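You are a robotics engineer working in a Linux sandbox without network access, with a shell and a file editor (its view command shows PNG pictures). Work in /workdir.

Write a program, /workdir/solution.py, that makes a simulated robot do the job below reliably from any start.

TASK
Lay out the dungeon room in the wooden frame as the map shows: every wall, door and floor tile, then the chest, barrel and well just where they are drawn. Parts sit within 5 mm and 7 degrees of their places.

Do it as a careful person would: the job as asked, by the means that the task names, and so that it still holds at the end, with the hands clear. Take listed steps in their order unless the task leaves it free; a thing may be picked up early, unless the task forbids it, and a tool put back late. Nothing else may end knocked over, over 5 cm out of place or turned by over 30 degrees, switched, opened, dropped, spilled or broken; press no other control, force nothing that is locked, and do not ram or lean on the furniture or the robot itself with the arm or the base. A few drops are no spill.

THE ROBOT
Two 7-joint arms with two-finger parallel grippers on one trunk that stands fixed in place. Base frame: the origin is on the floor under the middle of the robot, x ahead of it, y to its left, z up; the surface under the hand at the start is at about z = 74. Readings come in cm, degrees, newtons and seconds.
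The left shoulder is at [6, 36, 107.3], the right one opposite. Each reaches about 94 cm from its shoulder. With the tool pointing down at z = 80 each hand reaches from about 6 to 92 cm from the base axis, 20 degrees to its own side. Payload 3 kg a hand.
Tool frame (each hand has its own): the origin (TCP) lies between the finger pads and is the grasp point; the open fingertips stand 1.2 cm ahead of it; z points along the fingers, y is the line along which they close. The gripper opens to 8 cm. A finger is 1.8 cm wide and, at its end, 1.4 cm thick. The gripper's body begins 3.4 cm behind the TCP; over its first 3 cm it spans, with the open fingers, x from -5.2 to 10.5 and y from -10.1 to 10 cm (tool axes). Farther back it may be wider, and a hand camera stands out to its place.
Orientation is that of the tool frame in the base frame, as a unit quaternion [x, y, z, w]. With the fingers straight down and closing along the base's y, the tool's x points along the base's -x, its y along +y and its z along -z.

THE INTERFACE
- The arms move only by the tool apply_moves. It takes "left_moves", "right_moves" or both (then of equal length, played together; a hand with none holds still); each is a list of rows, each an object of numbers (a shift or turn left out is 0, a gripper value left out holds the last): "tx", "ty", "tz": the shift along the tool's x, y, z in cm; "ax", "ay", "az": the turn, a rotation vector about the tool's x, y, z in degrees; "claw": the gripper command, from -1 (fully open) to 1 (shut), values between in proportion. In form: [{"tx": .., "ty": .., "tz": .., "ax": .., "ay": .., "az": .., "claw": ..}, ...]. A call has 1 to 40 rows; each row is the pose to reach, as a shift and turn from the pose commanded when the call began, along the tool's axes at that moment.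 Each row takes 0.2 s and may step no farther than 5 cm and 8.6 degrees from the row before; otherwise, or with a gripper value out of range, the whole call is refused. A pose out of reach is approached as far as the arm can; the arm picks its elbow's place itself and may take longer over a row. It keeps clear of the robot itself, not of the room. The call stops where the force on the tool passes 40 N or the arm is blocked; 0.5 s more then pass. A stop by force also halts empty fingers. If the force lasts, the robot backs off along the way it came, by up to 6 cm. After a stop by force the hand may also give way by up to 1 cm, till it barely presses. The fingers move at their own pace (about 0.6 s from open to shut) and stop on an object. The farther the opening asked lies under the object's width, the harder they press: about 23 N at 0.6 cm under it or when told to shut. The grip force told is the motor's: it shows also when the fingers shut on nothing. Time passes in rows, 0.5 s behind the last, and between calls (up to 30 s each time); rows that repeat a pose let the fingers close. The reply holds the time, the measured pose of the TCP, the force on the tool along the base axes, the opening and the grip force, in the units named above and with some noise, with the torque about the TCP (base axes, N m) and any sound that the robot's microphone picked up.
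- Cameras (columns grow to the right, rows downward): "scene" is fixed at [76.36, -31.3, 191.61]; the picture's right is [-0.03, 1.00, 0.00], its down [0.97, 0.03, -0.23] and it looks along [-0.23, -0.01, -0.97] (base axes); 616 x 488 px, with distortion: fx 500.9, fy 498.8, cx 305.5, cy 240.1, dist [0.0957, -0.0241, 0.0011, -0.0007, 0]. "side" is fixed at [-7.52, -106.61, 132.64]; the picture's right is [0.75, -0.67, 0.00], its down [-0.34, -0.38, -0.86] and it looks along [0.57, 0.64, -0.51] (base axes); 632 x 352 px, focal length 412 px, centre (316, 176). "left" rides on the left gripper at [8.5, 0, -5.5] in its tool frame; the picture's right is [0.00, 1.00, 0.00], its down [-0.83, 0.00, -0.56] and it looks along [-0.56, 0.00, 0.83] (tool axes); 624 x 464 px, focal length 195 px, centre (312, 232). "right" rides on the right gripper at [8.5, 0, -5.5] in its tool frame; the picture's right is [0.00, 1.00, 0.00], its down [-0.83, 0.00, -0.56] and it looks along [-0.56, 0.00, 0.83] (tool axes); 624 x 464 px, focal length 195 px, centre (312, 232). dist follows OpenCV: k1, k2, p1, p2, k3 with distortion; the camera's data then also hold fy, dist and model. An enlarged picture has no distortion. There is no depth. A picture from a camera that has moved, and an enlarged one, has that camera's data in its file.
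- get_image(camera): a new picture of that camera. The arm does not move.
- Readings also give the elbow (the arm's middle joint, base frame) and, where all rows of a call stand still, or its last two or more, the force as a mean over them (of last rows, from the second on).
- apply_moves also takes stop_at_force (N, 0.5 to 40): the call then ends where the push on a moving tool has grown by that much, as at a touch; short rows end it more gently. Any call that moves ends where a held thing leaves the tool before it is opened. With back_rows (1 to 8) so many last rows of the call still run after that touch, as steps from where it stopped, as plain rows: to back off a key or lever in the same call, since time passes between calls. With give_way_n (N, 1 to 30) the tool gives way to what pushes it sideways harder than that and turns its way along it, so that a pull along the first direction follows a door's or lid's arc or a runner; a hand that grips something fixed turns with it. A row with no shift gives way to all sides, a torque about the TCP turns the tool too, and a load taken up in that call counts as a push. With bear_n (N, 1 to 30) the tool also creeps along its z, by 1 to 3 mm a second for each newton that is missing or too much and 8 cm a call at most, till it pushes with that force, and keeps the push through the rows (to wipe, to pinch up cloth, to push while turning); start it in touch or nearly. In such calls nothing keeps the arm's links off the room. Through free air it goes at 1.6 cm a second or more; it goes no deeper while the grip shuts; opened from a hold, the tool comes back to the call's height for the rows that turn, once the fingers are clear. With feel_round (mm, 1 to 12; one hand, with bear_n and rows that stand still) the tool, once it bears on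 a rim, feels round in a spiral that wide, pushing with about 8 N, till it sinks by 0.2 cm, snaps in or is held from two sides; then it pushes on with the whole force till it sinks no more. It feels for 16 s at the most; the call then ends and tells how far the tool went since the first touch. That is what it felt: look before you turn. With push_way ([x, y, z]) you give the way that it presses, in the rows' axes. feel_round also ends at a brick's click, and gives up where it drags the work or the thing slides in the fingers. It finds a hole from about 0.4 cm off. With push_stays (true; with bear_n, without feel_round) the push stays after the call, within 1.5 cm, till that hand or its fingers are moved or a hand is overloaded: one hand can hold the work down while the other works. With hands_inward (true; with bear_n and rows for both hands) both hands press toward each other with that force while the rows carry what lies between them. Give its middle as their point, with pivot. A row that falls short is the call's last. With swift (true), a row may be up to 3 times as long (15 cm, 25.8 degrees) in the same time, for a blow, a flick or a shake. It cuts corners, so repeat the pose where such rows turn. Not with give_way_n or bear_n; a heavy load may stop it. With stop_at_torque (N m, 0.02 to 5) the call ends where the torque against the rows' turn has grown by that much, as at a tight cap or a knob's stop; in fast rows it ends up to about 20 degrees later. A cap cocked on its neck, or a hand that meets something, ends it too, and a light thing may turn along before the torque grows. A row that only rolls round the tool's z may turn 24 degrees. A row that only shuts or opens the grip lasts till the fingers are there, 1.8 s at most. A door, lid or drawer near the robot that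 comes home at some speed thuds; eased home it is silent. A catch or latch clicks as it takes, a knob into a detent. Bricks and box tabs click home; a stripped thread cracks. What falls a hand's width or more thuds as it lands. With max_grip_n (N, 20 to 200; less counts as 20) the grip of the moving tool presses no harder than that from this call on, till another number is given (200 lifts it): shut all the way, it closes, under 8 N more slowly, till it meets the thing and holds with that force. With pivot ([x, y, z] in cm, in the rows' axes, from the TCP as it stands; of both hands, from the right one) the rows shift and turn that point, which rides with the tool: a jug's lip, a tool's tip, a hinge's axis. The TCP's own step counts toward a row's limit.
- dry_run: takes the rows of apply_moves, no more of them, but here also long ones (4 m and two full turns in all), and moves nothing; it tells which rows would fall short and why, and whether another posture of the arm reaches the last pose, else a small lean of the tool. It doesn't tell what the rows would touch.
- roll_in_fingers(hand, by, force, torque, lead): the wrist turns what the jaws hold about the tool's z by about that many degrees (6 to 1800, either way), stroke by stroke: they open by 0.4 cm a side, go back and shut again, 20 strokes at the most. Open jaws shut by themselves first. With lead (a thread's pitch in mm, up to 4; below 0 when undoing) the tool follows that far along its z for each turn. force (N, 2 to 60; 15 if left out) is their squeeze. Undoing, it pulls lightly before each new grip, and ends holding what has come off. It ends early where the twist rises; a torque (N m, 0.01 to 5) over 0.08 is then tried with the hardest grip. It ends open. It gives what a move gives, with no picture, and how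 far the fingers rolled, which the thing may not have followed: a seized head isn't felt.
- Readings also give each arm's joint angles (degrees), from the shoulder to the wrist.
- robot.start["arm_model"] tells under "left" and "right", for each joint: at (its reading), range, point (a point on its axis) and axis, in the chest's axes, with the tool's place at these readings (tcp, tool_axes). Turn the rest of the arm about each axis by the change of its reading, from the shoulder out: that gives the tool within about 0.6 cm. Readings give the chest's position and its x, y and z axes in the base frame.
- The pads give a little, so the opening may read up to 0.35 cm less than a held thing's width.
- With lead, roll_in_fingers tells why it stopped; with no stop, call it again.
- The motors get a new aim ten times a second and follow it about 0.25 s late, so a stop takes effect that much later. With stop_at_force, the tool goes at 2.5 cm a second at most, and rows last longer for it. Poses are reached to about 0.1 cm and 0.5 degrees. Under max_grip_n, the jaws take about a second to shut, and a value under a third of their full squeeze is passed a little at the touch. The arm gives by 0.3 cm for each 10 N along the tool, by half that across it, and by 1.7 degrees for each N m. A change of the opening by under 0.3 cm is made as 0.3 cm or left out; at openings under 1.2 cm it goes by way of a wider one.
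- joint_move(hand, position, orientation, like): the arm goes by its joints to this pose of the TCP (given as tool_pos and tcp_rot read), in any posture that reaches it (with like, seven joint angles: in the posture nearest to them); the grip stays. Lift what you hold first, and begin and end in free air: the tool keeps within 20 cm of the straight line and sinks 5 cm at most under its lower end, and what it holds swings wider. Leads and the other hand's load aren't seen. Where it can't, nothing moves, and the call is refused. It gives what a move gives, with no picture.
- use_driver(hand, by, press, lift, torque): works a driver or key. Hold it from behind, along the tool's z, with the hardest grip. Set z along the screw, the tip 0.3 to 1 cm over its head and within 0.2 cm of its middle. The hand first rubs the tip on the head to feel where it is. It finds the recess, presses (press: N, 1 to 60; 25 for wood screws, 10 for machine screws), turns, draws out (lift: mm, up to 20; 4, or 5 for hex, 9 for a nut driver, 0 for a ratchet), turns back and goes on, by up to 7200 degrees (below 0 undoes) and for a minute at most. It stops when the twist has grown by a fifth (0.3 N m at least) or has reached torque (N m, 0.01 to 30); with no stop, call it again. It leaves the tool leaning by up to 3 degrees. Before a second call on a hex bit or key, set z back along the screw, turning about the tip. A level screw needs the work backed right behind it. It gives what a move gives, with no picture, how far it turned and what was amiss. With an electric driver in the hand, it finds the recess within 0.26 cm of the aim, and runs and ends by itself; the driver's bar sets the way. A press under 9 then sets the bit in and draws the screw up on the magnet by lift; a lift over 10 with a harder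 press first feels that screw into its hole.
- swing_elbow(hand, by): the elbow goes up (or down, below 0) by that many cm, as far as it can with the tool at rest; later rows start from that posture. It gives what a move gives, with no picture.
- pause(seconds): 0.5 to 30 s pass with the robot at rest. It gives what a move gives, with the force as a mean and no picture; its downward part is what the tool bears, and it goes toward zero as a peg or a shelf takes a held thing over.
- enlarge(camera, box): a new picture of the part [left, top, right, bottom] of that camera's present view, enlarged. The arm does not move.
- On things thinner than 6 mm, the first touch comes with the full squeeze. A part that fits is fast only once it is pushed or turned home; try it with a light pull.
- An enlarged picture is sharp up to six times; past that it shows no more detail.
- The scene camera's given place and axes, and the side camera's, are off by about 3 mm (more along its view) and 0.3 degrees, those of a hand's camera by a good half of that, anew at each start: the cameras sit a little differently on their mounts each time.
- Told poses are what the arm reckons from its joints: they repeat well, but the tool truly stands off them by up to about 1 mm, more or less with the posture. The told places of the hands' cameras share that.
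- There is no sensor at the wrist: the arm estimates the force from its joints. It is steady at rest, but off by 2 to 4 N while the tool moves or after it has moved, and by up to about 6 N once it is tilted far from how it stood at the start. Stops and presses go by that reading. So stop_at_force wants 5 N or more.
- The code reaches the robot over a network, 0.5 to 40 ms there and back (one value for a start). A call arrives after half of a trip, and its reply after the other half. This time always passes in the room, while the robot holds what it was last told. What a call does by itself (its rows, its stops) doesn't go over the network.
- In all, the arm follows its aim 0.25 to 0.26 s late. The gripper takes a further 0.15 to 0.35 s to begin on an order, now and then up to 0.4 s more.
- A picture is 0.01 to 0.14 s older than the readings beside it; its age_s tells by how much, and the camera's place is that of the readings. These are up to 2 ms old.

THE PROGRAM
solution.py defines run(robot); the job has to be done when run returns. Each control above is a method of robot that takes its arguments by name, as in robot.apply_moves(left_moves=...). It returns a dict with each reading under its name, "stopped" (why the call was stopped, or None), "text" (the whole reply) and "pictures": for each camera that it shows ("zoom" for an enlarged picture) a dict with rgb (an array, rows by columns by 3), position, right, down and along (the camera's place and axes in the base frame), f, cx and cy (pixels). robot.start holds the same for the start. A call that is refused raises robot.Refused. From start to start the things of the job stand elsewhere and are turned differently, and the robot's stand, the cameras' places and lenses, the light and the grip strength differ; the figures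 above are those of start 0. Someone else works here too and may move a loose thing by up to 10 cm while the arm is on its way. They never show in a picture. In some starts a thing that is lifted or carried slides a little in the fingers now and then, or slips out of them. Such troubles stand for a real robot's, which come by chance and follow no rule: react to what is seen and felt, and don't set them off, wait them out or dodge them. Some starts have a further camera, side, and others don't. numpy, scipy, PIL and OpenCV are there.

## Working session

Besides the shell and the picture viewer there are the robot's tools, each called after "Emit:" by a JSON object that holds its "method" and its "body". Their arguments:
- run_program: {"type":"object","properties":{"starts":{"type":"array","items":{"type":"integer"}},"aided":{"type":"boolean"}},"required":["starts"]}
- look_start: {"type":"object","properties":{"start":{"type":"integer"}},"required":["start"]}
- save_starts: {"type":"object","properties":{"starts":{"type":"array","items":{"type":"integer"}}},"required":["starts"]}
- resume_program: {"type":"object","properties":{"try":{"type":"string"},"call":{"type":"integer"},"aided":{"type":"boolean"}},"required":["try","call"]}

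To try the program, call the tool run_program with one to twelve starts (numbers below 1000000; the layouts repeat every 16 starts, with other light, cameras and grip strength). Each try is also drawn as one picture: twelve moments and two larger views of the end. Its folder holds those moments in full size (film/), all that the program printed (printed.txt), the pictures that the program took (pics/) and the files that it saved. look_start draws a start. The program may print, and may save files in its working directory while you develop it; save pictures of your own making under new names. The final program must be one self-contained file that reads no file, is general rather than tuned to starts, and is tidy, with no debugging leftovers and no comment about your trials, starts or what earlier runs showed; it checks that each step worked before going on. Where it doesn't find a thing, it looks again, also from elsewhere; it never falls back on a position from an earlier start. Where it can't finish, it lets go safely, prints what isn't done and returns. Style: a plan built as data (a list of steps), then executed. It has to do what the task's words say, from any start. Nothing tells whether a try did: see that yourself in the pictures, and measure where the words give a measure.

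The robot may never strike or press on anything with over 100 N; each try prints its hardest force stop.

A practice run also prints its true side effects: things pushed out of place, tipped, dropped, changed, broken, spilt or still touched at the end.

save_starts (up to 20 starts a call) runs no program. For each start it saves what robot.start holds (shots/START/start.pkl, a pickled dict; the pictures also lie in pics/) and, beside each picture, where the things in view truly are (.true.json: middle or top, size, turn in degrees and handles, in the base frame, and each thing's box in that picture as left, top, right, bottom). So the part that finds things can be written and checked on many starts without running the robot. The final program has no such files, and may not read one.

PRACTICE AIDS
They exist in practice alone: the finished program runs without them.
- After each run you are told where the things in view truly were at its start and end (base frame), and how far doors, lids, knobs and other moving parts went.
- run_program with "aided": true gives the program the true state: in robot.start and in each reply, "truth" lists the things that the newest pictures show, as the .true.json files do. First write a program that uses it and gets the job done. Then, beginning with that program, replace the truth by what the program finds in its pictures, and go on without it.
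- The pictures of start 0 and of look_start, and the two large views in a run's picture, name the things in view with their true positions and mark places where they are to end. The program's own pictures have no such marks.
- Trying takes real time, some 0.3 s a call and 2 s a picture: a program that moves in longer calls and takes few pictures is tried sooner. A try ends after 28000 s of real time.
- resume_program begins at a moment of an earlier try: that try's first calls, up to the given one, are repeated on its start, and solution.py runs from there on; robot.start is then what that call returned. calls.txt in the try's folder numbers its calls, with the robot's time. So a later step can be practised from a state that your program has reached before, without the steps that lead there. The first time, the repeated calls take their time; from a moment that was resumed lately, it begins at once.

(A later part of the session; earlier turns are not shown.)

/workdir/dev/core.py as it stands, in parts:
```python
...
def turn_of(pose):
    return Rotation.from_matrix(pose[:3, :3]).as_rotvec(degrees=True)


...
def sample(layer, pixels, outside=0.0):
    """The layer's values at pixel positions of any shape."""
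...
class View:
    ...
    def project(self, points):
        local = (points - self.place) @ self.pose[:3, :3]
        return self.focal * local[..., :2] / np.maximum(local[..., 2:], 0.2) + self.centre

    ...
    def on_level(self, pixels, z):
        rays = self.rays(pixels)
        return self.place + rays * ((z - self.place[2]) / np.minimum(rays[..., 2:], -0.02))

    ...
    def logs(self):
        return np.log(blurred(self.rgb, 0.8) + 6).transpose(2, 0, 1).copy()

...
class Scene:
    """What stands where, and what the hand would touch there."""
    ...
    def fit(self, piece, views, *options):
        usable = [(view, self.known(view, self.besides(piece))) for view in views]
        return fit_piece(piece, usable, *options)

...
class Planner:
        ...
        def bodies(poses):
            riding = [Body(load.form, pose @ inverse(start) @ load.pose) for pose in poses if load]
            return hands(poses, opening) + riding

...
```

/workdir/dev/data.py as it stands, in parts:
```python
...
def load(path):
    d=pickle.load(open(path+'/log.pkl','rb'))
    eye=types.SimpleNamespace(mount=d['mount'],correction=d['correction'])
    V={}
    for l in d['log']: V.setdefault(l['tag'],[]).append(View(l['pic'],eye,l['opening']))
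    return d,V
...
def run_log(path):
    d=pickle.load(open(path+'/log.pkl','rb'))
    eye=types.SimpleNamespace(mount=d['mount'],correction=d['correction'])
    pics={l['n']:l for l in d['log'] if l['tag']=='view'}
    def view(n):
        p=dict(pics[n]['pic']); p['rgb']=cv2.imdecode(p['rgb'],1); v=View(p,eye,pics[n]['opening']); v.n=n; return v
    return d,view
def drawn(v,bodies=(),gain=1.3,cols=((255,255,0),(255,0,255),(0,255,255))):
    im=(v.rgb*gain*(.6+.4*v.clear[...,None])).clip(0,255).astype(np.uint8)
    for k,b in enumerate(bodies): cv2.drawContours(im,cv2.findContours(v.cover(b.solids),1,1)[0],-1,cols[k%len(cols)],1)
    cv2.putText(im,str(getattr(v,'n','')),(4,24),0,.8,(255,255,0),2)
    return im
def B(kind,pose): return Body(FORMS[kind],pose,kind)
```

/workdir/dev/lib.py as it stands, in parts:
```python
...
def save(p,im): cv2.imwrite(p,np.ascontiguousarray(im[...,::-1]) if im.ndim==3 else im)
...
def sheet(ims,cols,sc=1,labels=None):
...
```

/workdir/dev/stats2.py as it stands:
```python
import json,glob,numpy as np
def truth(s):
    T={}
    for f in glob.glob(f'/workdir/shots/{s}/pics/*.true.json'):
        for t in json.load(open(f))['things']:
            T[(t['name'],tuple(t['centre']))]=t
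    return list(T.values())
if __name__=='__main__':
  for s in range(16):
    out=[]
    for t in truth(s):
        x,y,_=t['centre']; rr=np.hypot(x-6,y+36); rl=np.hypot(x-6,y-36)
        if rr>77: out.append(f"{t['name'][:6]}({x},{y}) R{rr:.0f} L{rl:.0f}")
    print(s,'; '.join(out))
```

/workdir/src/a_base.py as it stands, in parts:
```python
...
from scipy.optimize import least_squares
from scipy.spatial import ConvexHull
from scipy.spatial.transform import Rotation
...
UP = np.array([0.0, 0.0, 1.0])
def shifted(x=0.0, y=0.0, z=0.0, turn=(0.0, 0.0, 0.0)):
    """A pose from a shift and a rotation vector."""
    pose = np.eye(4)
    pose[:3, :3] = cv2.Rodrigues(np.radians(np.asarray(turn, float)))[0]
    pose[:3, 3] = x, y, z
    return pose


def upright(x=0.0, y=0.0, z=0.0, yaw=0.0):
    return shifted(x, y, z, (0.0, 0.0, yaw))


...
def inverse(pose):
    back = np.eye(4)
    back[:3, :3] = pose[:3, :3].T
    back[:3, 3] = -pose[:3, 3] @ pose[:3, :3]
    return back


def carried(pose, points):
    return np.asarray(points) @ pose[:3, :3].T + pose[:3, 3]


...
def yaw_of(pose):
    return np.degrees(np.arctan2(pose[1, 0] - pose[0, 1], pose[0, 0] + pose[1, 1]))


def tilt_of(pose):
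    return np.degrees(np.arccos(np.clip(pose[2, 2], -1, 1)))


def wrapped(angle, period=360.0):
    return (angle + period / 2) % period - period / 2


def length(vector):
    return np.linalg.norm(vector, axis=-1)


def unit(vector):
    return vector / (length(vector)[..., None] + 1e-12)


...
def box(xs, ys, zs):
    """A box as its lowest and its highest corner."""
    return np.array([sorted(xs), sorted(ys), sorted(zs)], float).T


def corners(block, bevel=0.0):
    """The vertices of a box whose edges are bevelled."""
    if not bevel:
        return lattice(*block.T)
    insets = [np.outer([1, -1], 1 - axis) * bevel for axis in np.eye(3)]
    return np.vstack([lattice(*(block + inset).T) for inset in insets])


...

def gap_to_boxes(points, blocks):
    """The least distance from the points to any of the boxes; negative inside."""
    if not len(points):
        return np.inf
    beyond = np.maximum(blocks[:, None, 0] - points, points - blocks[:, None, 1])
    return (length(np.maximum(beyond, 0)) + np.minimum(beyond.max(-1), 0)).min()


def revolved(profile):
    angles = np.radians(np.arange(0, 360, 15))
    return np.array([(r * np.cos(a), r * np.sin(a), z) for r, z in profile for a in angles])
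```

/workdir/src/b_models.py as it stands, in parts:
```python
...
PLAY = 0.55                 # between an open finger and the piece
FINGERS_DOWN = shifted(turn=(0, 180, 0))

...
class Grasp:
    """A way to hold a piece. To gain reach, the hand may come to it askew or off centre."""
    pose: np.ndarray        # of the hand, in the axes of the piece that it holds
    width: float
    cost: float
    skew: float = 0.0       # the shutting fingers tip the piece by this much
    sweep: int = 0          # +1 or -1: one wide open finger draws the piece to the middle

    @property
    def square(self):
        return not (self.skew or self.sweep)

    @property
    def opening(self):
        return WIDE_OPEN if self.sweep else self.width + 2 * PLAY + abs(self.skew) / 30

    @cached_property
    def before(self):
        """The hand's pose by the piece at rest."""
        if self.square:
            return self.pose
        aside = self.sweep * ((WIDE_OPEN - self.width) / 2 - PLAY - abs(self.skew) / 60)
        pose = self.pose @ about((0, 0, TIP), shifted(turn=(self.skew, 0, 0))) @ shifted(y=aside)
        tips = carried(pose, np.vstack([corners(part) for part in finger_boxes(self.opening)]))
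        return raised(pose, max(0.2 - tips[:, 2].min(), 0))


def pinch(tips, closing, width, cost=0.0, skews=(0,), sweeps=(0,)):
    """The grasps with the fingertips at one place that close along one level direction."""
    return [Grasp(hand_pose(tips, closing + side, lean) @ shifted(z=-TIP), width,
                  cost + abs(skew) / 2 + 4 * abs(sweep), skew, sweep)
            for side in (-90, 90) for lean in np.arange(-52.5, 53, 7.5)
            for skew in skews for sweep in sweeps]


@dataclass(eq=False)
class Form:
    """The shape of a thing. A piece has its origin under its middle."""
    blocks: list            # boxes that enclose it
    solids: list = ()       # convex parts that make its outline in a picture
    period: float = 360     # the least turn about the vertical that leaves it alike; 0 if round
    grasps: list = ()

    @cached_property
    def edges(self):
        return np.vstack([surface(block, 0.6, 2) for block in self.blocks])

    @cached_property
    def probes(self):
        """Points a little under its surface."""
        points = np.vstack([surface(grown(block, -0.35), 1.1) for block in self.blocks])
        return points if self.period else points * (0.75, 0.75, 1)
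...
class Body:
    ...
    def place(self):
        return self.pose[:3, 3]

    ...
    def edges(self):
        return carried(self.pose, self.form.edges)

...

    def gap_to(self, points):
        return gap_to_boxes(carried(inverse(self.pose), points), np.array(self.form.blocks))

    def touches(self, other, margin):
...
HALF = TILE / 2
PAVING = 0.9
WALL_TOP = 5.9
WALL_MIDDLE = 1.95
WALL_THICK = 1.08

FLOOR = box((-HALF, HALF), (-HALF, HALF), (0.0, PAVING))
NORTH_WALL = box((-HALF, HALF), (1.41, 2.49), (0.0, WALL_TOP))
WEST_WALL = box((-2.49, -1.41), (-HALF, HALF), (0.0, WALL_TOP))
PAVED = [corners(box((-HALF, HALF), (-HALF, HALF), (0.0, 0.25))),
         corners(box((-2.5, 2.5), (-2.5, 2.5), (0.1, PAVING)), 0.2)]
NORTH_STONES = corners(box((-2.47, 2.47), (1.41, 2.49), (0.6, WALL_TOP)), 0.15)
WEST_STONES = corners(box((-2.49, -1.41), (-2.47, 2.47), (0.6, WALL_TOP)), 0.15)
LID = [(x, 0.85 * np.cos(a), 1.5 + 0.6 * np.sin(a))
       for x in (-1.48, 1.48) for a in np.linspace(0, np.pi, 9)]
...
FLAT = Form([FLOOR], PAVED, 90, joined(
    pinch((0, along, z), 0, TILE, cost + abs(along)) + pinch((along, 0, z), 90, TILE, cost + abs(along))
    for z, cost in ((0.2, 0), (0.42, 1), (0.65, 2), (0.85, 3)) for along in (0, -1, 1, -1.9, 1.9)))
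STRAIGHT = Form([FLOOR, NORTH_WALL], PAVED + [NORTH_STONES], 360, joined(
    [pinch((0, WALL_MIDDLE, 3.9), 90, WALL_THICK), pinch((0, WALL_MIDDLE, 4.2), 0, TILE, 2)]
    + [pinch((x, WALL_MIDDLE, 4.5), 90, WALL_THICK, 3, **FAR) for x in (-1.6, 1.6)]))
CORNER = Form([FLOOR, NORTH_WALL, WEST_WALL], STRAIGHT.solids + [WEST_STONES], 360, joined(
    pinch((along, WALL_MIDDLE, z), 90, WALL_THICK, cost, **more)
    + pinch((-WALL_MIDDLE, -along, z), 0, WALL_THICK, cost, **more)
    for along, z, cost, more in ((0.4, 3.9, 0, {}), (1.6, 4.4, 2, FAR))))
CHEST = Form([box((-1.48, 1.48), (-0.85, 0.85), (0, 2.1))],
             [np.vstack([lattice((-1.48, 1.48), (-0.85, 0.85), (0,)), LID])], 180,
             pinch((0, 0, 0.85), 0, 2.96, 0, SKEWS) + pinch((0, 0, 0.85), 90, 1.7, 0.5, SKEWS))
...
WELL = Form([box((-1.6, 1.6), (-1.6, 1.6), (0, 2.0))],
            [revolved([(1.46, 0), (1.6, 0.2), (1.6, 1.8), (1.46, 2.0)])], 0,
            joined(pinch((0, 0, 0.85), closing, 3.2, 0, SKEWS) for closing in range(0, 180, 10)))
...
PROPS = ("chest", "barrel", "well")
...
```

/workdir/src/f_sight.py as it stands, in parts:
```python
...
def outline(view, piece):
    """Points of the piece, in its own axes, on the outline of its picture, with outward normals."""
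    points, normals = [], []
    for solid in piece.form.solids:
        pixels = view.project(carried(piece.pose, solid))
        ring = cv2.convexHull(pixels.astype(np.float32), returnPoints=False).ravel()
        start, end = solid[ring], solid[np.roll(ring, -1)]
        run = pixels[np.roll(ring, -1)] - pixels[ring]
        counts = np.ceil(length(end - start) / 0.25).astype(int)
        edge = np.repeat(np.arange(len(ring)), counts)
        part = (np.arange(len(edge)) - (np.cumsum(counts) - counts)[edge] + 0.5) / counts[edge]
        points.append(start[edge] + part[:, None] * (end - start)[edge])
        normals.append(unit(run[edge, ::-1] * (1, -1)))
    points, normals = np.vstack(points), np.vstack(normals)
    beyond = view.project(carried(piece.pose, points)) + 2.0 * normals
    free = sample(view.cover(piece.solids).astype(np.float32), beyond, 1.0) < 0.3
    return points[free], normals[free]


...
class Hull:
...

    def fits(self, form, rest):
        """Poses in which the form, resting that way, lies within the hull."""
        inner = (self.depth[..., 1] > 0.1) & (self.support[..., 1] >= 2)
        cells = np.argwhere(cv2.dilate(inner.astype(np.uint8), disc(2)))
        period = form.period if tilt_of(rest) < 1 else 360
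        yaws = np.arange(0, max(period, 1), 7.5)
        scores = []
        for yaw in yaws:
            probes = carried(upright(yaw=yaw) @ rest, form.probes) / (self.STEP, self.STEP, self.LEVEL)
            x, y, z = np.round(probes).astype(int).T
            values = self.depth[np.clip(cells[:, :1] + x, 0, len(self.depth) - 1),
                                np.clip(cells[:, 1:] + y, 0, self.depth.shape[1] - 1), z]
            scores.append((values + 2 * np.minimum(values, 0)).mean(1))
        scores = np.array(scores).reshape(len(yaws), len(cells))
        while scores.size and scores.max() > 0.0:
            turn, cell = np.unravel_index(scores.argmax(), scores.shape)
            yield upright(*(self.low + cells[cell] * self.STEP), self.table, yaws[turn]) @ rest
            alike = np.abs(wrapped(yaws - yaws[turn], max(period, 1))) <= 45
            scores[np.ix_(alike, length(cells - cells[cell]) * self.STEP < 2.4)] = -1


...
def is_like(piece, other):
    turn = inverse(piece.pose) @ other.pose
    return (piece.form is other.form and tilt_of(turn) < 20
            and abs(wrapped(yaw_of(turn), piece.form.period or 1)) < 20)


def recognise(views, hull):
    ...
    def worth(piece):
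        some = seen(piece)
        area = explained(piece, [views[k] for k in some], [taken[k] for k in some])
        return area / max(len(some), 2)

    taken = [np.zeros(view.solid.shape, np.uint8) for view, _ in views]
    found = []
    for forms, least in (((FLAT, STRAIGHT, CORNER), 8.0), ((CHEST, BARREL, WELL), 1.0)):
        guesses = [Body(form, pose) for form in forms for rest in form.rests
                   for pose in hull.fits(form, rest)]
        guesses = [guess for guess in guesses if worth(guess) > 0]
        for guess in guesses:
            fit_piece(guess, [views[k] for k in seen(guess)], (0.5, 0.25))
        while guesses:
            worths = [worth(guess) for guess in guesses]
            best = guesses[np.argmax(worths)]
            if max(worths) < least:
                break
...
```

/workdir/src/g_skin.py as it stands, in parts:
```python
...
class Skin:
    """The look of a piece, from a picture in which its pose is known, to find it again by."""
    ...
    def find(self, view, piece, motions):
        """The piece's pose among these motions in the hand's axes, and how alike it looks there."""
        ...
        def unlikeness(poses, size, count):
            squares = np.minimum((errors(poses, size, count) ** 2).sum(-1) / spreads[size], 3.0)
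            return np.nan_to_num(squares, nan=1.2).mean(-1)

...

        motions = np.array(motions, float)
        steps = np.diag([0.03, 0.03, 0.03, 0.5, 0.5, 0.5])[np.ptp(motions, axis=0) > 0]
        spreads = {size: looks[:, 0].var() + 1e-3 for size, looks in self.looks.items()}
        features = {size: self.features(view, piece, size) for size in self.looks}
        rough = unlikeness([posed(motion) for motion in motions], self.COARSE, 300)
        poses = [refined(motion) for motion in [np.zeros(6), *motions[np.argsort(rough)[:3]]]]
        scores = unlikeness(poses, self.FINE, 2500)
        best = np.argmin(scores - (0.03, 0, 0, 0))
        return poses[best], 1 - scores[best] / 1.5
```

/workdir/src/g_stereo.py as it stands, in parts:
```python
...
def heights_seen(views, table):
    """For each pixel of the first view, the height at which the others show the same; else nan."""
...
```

View /workdir/dev/o.png

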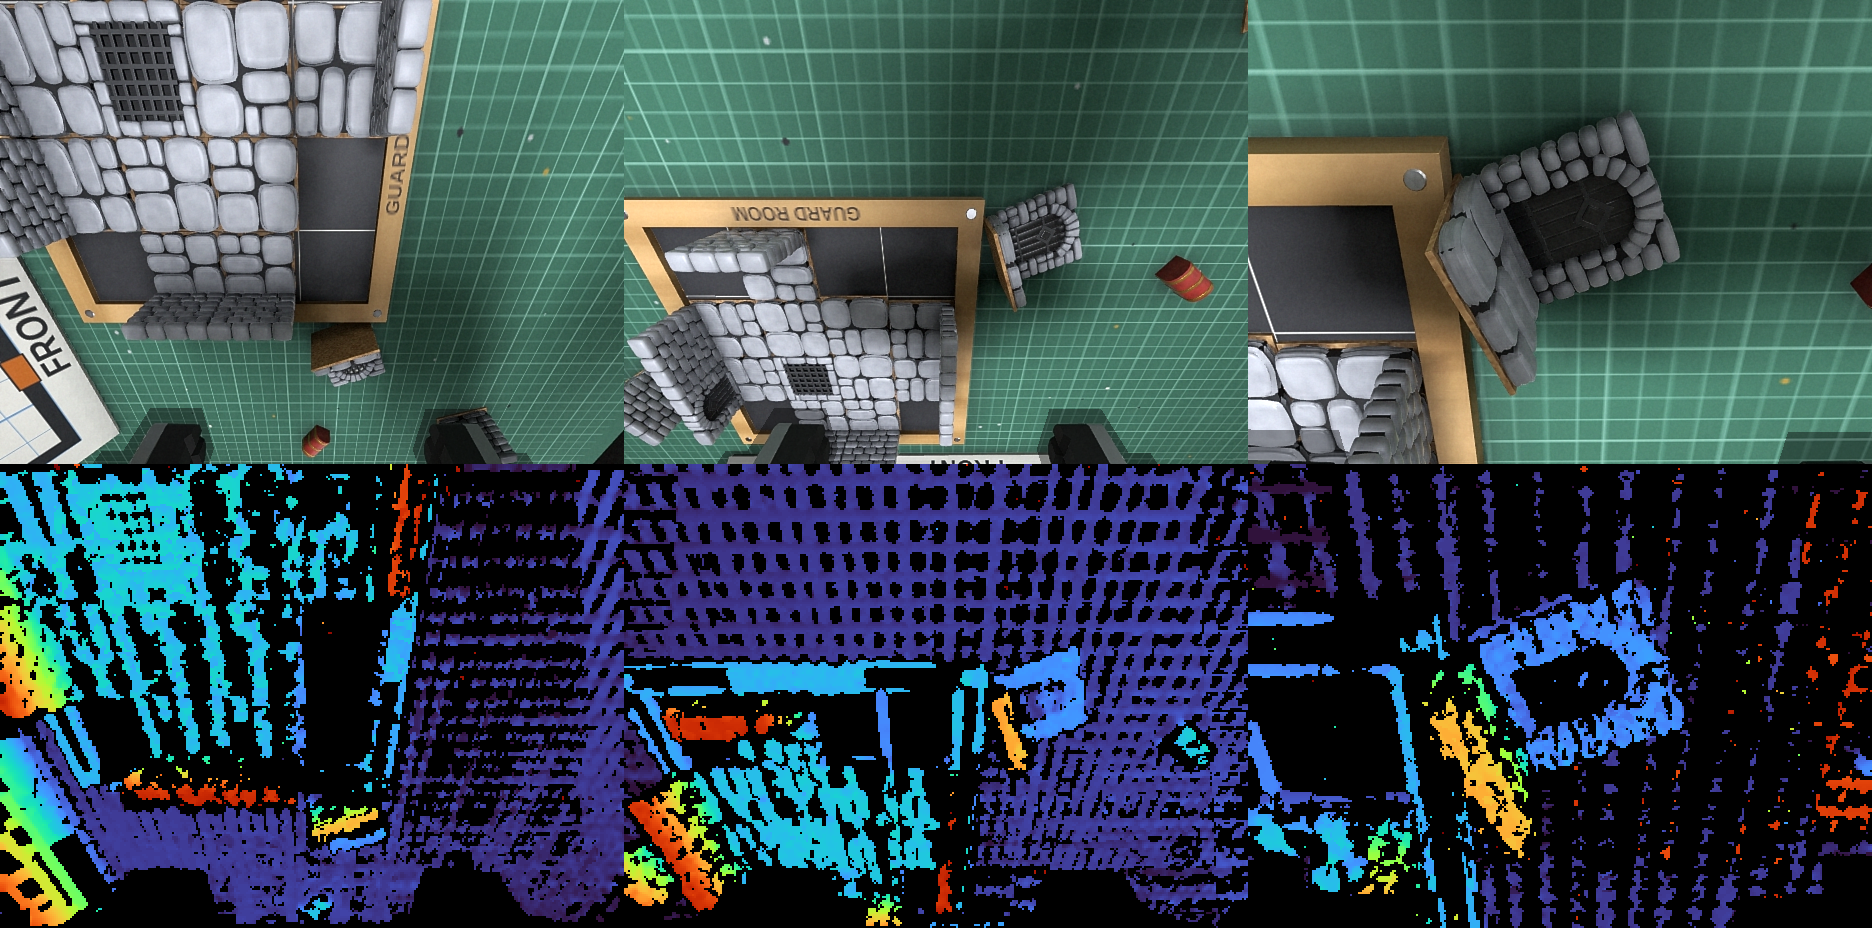

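```bash
cd /workdir && python - <<'E'
def rep(p,a,b):
    s=open(p).read(); assert s.count(a)==1,(p,a,s.count(a)); open(p,'w').write(s.replace(a,b))
p='src/b_models.py'
rep(p,"WALL_MIDDLE = 1.95\nWALL_THICK = 1.08","WALL_MIDDLE = 1.98\nWALL_THICK = 1.06\nWALL_SPAN = WALL_MIDDLE + np.array([-0.5, 0.5]) * WALL_THICK")
rep(p,"box((-HALF, HALF), (1.41, 2.49), (0.0, WALL_TOP))","box((-HALF, HALF), WALL_SPAN, (0.0, WALL_TOP))")
rep(p,"box((-2.49, -1.41), (-HALF, HALF), (0.0, WALL_TOP))","box(-WALL_SPAN, (-HALF, HALF), (0.0, WALL_TOP))")
rep(p,'''PAVED = [corners(box((-HALF, HALF), (-HALF, HALF), (0.0, 0.25))),
         corners(box((-2.5, 2.5), (-2.5, 2.5), (0.1, PAVING)), 0.2)]
NORTH_STONES = corners(box((-2.47, 2.47), (1.41, 2.49), (0.6, WALL_TOP)), 0.15)
WEST_STONES = corners(box((-2.49, -1.41), (-2.47, 2.47), (0.6, WALL_TOP)), 0.15)
''','''PAVED = [corners(box((-HALF, HALF), (-HALF, HALF), (0.0, 0.25))), corners(FLOOR, 0.2)]
NORTH_STONES, WEST_STONES = corners(NORTH_WALL, 0.15), corners(WEST_WALL, 0.15)
''')
rep(p,'''    @cached_property
    def rests(self):
        return [np.eye(4)]
''','''    @cached_property
    def planes(self):
        return [ConvexHull(solid).equations for solid in self.solids]

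    @cached_property
    def faces(self):
        """Points all over its surface, with the normals there."""
        points, normals = [], []
        for solid in self.solids:
            hull = ConvexHull(solid)
            triangles = solid[hull.simplices]
            areas = length(np.cross(*(triangles[:, 1:] - triangles[:, :1]).swapaxes(0, 1)))
            chance = np.random.default_rng(0)
            picks = chance.choice(len(areas), int(hull.area / GRAIN ** 2), p=areas / areas.sum())
            points.append((chance.dirichlet((1, 1, 1), len(picks))[..., None] * triangles[picks]).sum(1))
            normals.append(hull.equations[picks, :3])
        points, normals = np.vstack(points), np.vstack(normals)
        outer = self.gaps(points + 0.03 * normals) > 0.01
        return points[outer], normals[outer]

    @cached_property
    def rests(self):
        """The poses in which it has a face on the ground, by their tilt."""
        rests = []
        for plane in ConvexHull(self.edges).equations:
            axis = np.cross(plane[:3], -UP) + (1e-6, 0, 0)
            rest = shifted(z=-plane[3], turn=unit(axis) * np.degrees(np.arccos(np.clip(-plane[2], -1, 1))))
            if all(rest[2, :3] @ other[2, :3] < 0.99 for other in rests):
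                rests.append(rest)
        return sorted(rests, key=tilt_of)

    def gaps(self, points):
        """About how far the points lie outside of it."""
        return np.min([(points @ planes[:, :3].T + planes[:, 3]).max(1) for planes in self.planes], 0)
''')
rep(p,"FINGERS_DOWN = ","GRAIN = 0.25                # the spacing of points on surfaces\nFINGERS_DOWN = ")
rep('src/a_base.py',"from scipy.spatial import ConvexHull","from scipy.spatial import ConvexHull, KDTree")
rep('src/a_base.py','''def revolved(''','''def gap_to_boxes(points, blocks):
    return gaps_to_boxes(points, blocks).min(initial=np.inf)


def revolved(''')
rep('src/a_base.py','''def gap_to_boxes(points, blocks):
    """The least distance from the points to any of the boxes; negative inside."""
    if not len(points):
        return np.inf
''','''def gaps_to_boxes(points, blocks):
    """The distance from each point to the nearest box; negative inside."""
''')
rep('src/a_base.py',"np.minimum(beyond.max(-1), 0)).min()","np.minimum(beyond.max(-1), 0)).min(0)")
rep('src/a_base.py','''def gap_to_boxes(points, blocks):
    return gaps_to_boxes(points, blocks).min(initial=np.inf)


''','')
rep(p,'''    def gap_to(self, points):
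        return gap_to_boxes(carried(inverse(self.pose), points), np.array(self.form.blocks))
''','''    def gaps_to(self, points):
        return gaps_to_boxes(carried(inverse(self.pose), points), np.array(self.form.blocks))

    def gap_to(self, points):
        return self.gaps_to(points).min()
''')
p='src/f_sight.py'
rep(p,'''    def fits(self, form, rest):
        """Poses in which the form, resting that way, lies within the hull."""''','''    def fits(self, form):
        """Poses in which the form stands within the hull."""''')
rep(p,'''        period = form.period if tilt_of(rest) < 1 else 360
        yaws = np.arange(0, max(period, 1), 7.5)''','''        period = form.period or 1
        yaws = np.arange(0, period, 7.5)''')
rep(p,"upright(yaw=yaw) @ rest, form","upright(yaw=yaw), form")
rep(p,"yaws[turn]) @ rest","yaws[turn])")
rep(p,"max(period, 1))) <= 45","period)) <= 45")
rep(p,'''for form in forms for rest in form.rests
                   for pose in hull.fits(form, rest)]''','''for form in forms for pose in hull.fits(form)]''')
rep(p,'''    turn = inverse(piece.pose) @ other.pose
    return (piece.form is other.form and tilt_of(turn) < 20
            and abs(wrapped(yaw_of(turn), piece.form.period or 1)) < 20)
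''','''    turn = wrapped(yaw_of(piece.pose) - yaw_of(other.pose), piece.form.period or 1)
    return piece.form is other.form and abs(turn) < 20
''')
p='src/g_skin.py'
rep(p,'''    for solid in piece.form.solids:
        planes = ConvexHull(solid).equations
''','''    for planes in piece.form.planes:
''')
E
cat >> src/g_stereo.py <<'E'


class Relief:
    """What sets of pictures from nearby places show: points on things, and free space before them."""

    def __init__(self, table):
        self.table, self.maps = table, []
        self.points, self.sights, self.colours = (np.empty((0, 3)),) * 3

    def add(self, views):
        view, heights = views[0], heights_seen(views, self.table)
        heights[((view.evidence < 0) & (view.clear > 0))[::2, ::2]] = self.table
        self.maps.append((view, heights))
        raised_up = (heights > self.table + 0.35).astype(np.uint8)
        pixels = np.argwhere(raised_up & (cv2.boxFilter(raised_up, -1, (3, 3), normalize=False) > 4))
        points = view.on_level(2.0 * pixels[:, ::-1], heights[tuple(pixels.T)][:, None])
        layers = [np.vstack(pair) for pair in (
            (self.points, points), (self.sights, unit(view.place - points)),
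            (self.colours, view.logs[:, 2 * pixels[:, 0], 2 * pixels[:, 1]].T))]
        keep = np.unique(np.round(layers[0] / GRAIN), axis=0, return_index=True)[1]
        self.points, self.sights, self.colours = (layer[keep] for layer in layers)

    def free_of(self, bodies):
        """Which of the points lie on none of the bodies."""
        return np.all([body.gaps_to(self.points) > 0.3 for body in bodies], axis=0)

    def seen_through(self, body):
        """How many points of the body's surface lie where the views show free space."""
        points, normals = body.form.faces
        points = carried(body.pose, points - 0.35 * normals)
        through = [sample(heights, view.project(points) / 2, np.nan) < points[:, 2] - 0.45
                   for view, heights in self.maps]
        return np.any(through, axis=0).sum()

    def contradicts(self, body):
        return self.seen_through(body) > 0.08 * len(body.form.faces[0])

    def aligned(self, body, chosen, reaches):
        """The body moved so that its surface lies on the chosen points."""
        points, normals = body.form.faces
        tree, pose = face_tree(body.form), body.pose
        for reach in reaches:
            local = carried(inverse(pose), self.points[chosen])
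            nearest = tree.query(np.hstack([local, FACING * self.sights[chosen] @ pose[:3, :3]]))[1]
            offsets = local - points[nearest]
            weights = 1 / (1 + (length(offsets) / reach) ** 2)
            rows, sides = [], []
            for weight, normal in [(1.0, normals[nearest])] + [(0.25, axis) for axis in np.eye(3)]:
                normal = weight * weights[:, None] * normal
                rows.append(np.hstack([normal, np.cross(local, normal)]))
                sides.append((offsets * normal).sum(1))
            step = np.linalg.lstsq(np.vstack(rows), np.concatenate(sides), rcond=1e-3)[0]
            pose = pose @ shifted(*step[:3], np.degrees(step[3:]))
        return Body(body.form, pose, body.kind)

    def merit(self, body, chosen, others):
        """How well the body accounts for the chosen points, by shape and by which side is up."""
        local = carried(inverse(body.pose), self.points[chosen])
        fits = np.exp(-(body.form.gaps(local) / 0.2) ** 2)
        red, _, blue = self.colours[chosen].T
        if body.form is WELL:
            fits *= np.where((blue - red > 0.5) & (local[:, 2] < 1.0), -1, 1)     # water is on top
        elif body.kind not in PROPS:
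            fits *= np.where((red - blue > 0.45) & (local[:, 2] > 0.55), -1, 1)   # wood is beneath
        inner = carried(body.pose, body.form.probes)
        sunk = (inner[:, 2] < self.table) | np.any([other.gaps_to(inner) < 0 for other in others], 0)
        return fits.sum() - self.seen_through(body) - sunk.mean() * len(body.form.faces[0])

    def locate(self, piece, others):
        """The pose, any way up, in which the piece accounts best for what the others do not."""
        free = np.flatnonzero(self.free_of(others))
        size, guesses = piece.form.reach, []
        for _ in range(3):
            if len(free) < 20:
                break
            tree = KDTree(self.points[free])
            crowds = tree.query_ball_point(self.points[free[::4]], 2.0, return_length=True)
            middle = self.points[free[4 * crowds.argmax()]]
            for _ in range(3):
                inside = length((self.points[free] - middle)[:, :2]) < 0.8 * size + 0.5
                low, high = np.percentile(self.points[free[inside]], (3, 97), axis=0)
                middle = (low + high) / 2
            chosen, free = free[inside], free[~inside]
            for rest, yaw in itertools.product(piece.form.rests, range(0, 360, 30)):
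                guess = Body(piece.form, upright(yaw=yaw) @ rest, piece.kind)
                shift = middle - (guess.edges.min(0) + guess.edges.max(0)) / 2
                guess.pose = shifted(*shift[:2], high[2] - guess.edges[:, 2].max()) @ guess.pose
                guess = self.aligned(guess, chosen[::len(chosen) // 200 + 1], (2, 2, 1, 1, 0.5, 0.5))
                guesses.append((self.merit(guess, chosen, others), guess, chosen))
        best = [(self.merit(guess, chosen, others), guess) for _, rough, chosen
                in sorted(guesses, key=first_item)[-6:]
                for guess in [self.aligned(rough, chosen, [0.5] * 4 + [0.25] * 8)]]
        return sorted(best, key=first_item)
E
cat > /tmp/ins.py <<'E'
p='/workdir/src/g_stereo.py'; s=open(p).read()
s=s.replace('''class Relief:''','''FACING = 0.6     # points are matched to faces that are near them and turned to the camera


@lru_cache
def face_tree(form):
    points, normals = form.faces
    return KDTree(np.hstack([points, FACING * normals]))


class Relief:''')
open(p,'w').write(s)
E
python /tmp/ins.py
cat > dev/t21.py <<'E'
from data import *
import time
d,V=load('runs/010_start0'); sc=Scene(d['frame'],d['board'])
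d9,view=run_log('runs/009_start0'); sv=[l for l in d9['log'] if l['tag']=='survey'][-1]
laid=[B(*x) for x in sv['laid']]; loose=[B(k,p) for k,p in sv['loose'] if k and length(p[:2,3]-(52,-21))>5]
print([len(f.rests) for f in (FLAT,STRAIGHT,CORNER,CHEST)],[round(tilt_of(r)) for r in CORNER.rests],[round(tilt_of(r)) for r in STRAIGHT.rests])
R=Relief(sc.table)
for tag in ('wide90','wide0','wide-90'): R.add(V[tag])
print(len(R.points))
allb=laid+loose
print([(b.kind,R.seen_through(b),len(b.form.faces[0])) for b in allb])
def show(T): return np.r_[T[:3,3],tilt_of(T),np.degrees(np.arctan2(T[1,0],T[0,0]))].round(2)
door=B('door',np.eye(4)); t=time.time()
res=R.locate(door,[sc.frame,sc.board]+allb); print(time.time()-t,R.free_of([sc.frame,sc.board]+allb).sum())
for m,b in res: print(round(m),show(b.pose),carried(b.pose,(0,0,2.95)).round(2))
door.pose=res[-1][1].pose; found=[door]
for b in allb:
    if length(b.place[:2]-(55,-28))>22: continue
    t=time.time(); res=R.locate(b,[sc.frame,sc.board,door]+[o for o in allb if o is not b])
    print(b.kind,show(b.pose),'->',round(res[-1][0]),show(res[-1][1].pose),round(res[0][0]),round(time.time()-t,1)); found.append(res[-1][1])
ims=[]
for tag in ('wide90','wide0','wide-90'):
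    v=V[tag][0]; im=drawn(v,found)
    for p in v.project(R.points[R.free_of([sc.frame,sc.board,door]+allb)]): cv2.circle(im,tuple(p.astype(int).tolist()),1,(255,0,0),-1)
    ims.append(im)
lib.save('dev/o.png',lib.sheet(ims,3,1))
E
python dev/t21.py 2>&1 | sed 's/np.int64//g'
```

```text
[6, 7, 8, 6] [0, 90, 90, 90, 90, 90, 119, 180] [0, 90, 90, 90, 90, 129, 180]
12937
[('flagstone', (0), 1422), ('grate', (0), 1422), ('flagstone', (0), 1422), ('flagstone', (0), 1422), ('wall', (0), 2456), ('wall', (0), 2456), ('door', (0), 2456), ('wall', (0), 2456), ('wall', (0), 2456), ('wall', (1), 2456), ('wall', (0), 2456), ('corner', (0), 3161), ('corner', (1), 3161), ('door corner', (0), 3161), ('corner', (8), 3161), ('well', (0), 543), ('chest', (0), 437), ('barrel', (0), 337)]
2.90264630317688 3128
-258 [  51.37  -20.66   73.95   13.94 -161.03] [ 51.75 -21.26  76.81]
-179 [ 78.45 -16.38  77.43  59.53 169.7 ] [ 75.91 -16.25  78.92]
-63 [ 78.44 -16.72  77.41  60.75  40.17] [ 75.87 -16.77  78.85]
561 [ 52.61 -24.03  76.55  88.65  22.11] [ 51.5  -21.3   76.62]
572 [ 52.63 -24.02  76.56  88.66  21.86] [ 51.53 -21.28  76.62]
580 [ 52.65 -24.01  76.56  88.65  21.59] [ 51.57 -21.27  76.62]
flagstone [ 63.76 -34.47  74.96   0.     0.2 ] -> 254 [  63.76  -34.3    75.92  179.07 -175.06] 140 2.0
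grate [ 63.67 -39.28  75.08   0.4    0.66] -> 458 [ 63.89 -39.34  76.04 178.57  89.62] 178 2.2
flagstone [ 58.81 -34.43  74.93   1.17   0.08] -> 337 [ 58.35 -34.22  75.93 177.34   0.58] 327 2.1
flagstone [ 58.6  -39.57  75.04   0.    89.71] -> 25 [ 78.39 -15.74  77.28  59.41 -90.81] -24 1.9
wall [ 68.71 -39.45  75.08   0.   -89.64] -> -54 [ 78.52 -17.22  77.53  60.47  38.61] -331 2.9
wall [ 68.76 -34.21  75.     0.   -89.71] -> 725 [ 68.87 -34.13  75.05   0.95 -88.69] 335 3.5
door [  63.79  -44.58   75.18    0.   -179.87] -> 384 [ 63.78 -44.62  74.97   1.31 178.75] -132 3.1
wall [  58.73  -44.54   75.08    0.   -179.62] -> 507 [ 59.03 -44.6   74.94   2.49 179.32] 188 3.4
wall [ 63.56 -29.15  75.03   0.     0.08] -> 456 [ 63.96 -29.17  75.01   0.73  -0.69] 253 2.9
wall [ 58.69 -29.22  74.84   1.9    0.64] -> 94 [ 57.89 -29.64  74.94   1.86  14.98] -245 2.9
wall [ 53.46 -39.43  74.99   0.    90.08] -> 402 [ 53.53 -39.12  74.92   2.97  87.38] -165 2.8
chest [54.64 -9.54 74.09  0.   59.98] -> -94 [ 77.64 -26.19  75.9  141.91  90.36] -161 1.7
```

View /workdir/dev/o.png

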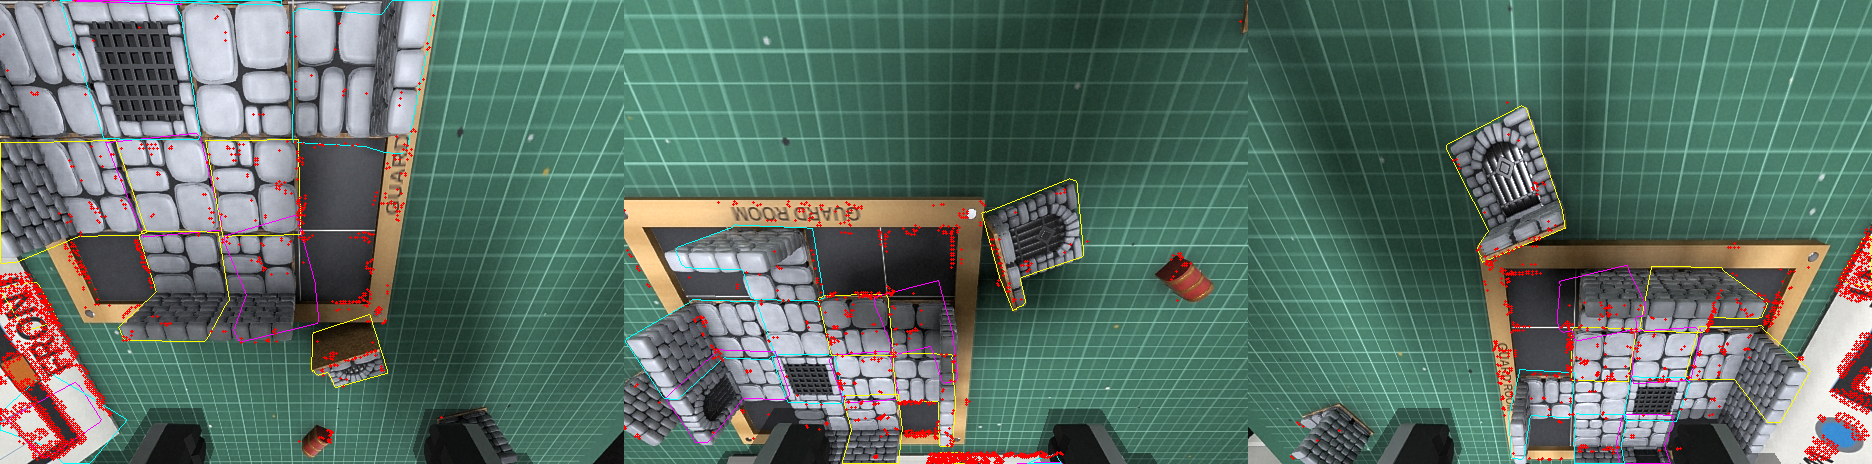

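```bash
cd /workdir && python - <<'E'
p='src/g_skin.py'; s=open(p).read()
s=s.replace("        best = np.argmin(scores - (0.03, 0, 0, 0))\n","        self.dbg=(unlikeness([piece.pose],self.FINE,2500),scores)\n        best = np.argmin(scores - (0.03, 0, 0, 0))\n")
open(p,'w').write(s)
E
cat > dev/t22.py <<'E'
from data import *
d,view=run_log('runs/009_start0')
F={l['view']:l for l in d['log'] if l['tag']=='fit'}
ZT=[m for m in Skin.IN_FINGERS if abs(m[0])<1e-6]
sk={}
for l in d['log']:
    if l['tag']=='skin' and l['held']:
        n=l['ref'][0]; v0=view(n); p=B(l['kind'],F[n]['was'])
        if n not in sk:
            sc=Scene(d['frame'],d['board']); sc.laid=[B(*x) for x in F[n]['laid']]; sc.loose=[B(*x) for x in F[n]['loose']]
            sc.fit(p,[v0],(.3,.15,.1)); sk[n]=(Skin(v0,p),p.pose)
        s,P0=sk[n]; v=view(l['view']); p.pose=v.hand@inverse(v0.hand)@P0; out=[]
        for M in (ZT,Skin.IN_FINGERS):
            T,k=s.find(v,p,M); D=inverse(v.hand)@T@inverse(p.pose)@v.hand
            out.append(f'{s.dbg[1].min():.3f} x{D[0,3]:5.2f} z{D[2,3]:5.2f} t{turn_of(D)[1]:5.1f}')
        print(l['view'],l['kind'][:4],f'{s.dbg[0][0]:.3f}',' | '.join(out))
E
python dev/t22.py
```

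```text
43 flag 0.165 0.164 x-0.00 z-0.00 t -0.0 | 0.164 x-0.00 z-0.00 t -0.0
44 flag 0.080 0.076 x 0.00 z-0.01 t -0.4 | 0.077 x-0.01 z 0.00 t -0.5
48 grat 0.175 0.173 x-0.00 z-0.01 t -0.0 | 0.170 x-0.02 z 0.01 t -0.1
49 grat 0.328 0.325 x-0.00 z-0.00 t  0.2 | 0.319 x-0.03 z 0.02 t  0.1
71 flag 0.224 0.220 x 0.00 z 0.00 t  0.4 | 0.218 x-0.01 z 0.01 t  0.3
72 flag 0.112 0.112 x 0.00 z 0.00 t -0.0 | 0.109 x-0.02 z 0.02 t -0.2
76 flag 0.731 0.497 x 0.00 z 0.02 t  2.2 | 0.514 x-0.30 z 0.24 t  1.1
77 flag 0.564 0.304 x 0.00 z 0.00 t  2.6 | 0.291 x-0.24 z 0.21 t  1.3
82 wall 0.262 0.259 x-0.00 z 0.00 t  0.2 | 0.259 x 0.01 z-0.01 t  0.1
83 wall 0.219 0.213 x-0.00 z-0.01 t  0.2 | 0.213 x-0.01 z-0.01 t  0.3
87 wall 0.265 0.263 x 0.00 z 0.00 t  0.1 | 0.260 x 0.03 z-0.01 t -0.1
88 wall 0.501 0.495 x 0.00 z-0.02 t  0.4 | 0.506 x-0.06 z-0.00 t  0.9
92 door 0.380 0.351 x 0.00 z 0.03 t -0.1 | 0.340 x 0.05 z-0.01 t -0.3
93 door 0.608 0.409 x 0.00 z-0.03 t -1.6 | 0.404 x 0.03 z-0.06 t -1.8
94 door 0.593 0.401 x 0.00 z-0.02 t -1.6 | 0.362 x 0.10 z-0.10 t -2.1
95 door 0.527 0.308 x 0.00 z-0.02 t -1.4 | 0.307 x-0.06 z 0.03 t -1.2
96 door 0.533 0.354 x 0.00 z-0.01 t -1.5 | 0.356 x 0.02 z-0.02 t -1.5
97 door 0.714 0.321 x 0.00 z-0.04 t -2.3 | 0.321 x 0.01 z-0.05 t -2.4
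98 door 0.754 0.424 x 0.00 z-0.03 t -2.4 | 0.413 x 0.06 z-0.08 t -2.6
99 door 0.924 0.358 x 0.00 z-0.09 t -3.9 | 0.358 x-0.00 z-0.08 t -3.9
118 door 0.214 0.209 x-0.00 z 0.01 t -0.1 | 0.209 x-0.02 z 0.02 t -0.0
119 door 0.187 0.185 x-0.00 z-0.00 t -0.1 | 0.185 x 0.00 z-0.00 t -0.1
123 wall 0.273 0.272 x-0.00 z 0.00 t -0.1 | 0.271 x-0.01 z 0.01 t -0.0
124 wall 0.191 0.191 x-0.00 z 0.00 t -0.1 | 0.188 x-0.01 z 0.01 t  0.0
128 wall 0.426 0.413 x-0.00 z 0.02 t  0.1 | 0.414 x 0.01 z 0.01 t  0.1
129 wall 0.289 0.278 x 0.00 z 0.01 t  0.1 | 0.278 x-0.02 z 0.04 t  0.2
133 wall 0.412 0.386 x-0.00 z 0.07 t -0.8 | 0.383 x 0.02 z 0.06 t -0.8
134 wall 0.596 0.586 x-0.00 z 0.03 t -0.5 | 0.550 x-0.15 z 0.10 t  0.7
138 wall 0.375 0.358 x-0.00 z 0.03 t -0.1 | 0.352 x-0.05 z 0.06 t  0.3
139 wall 0.266 0.257 x-0.00 z 0.03 t -0.0 | 0.247 x-0.05 z 0.06 t  0.4
```

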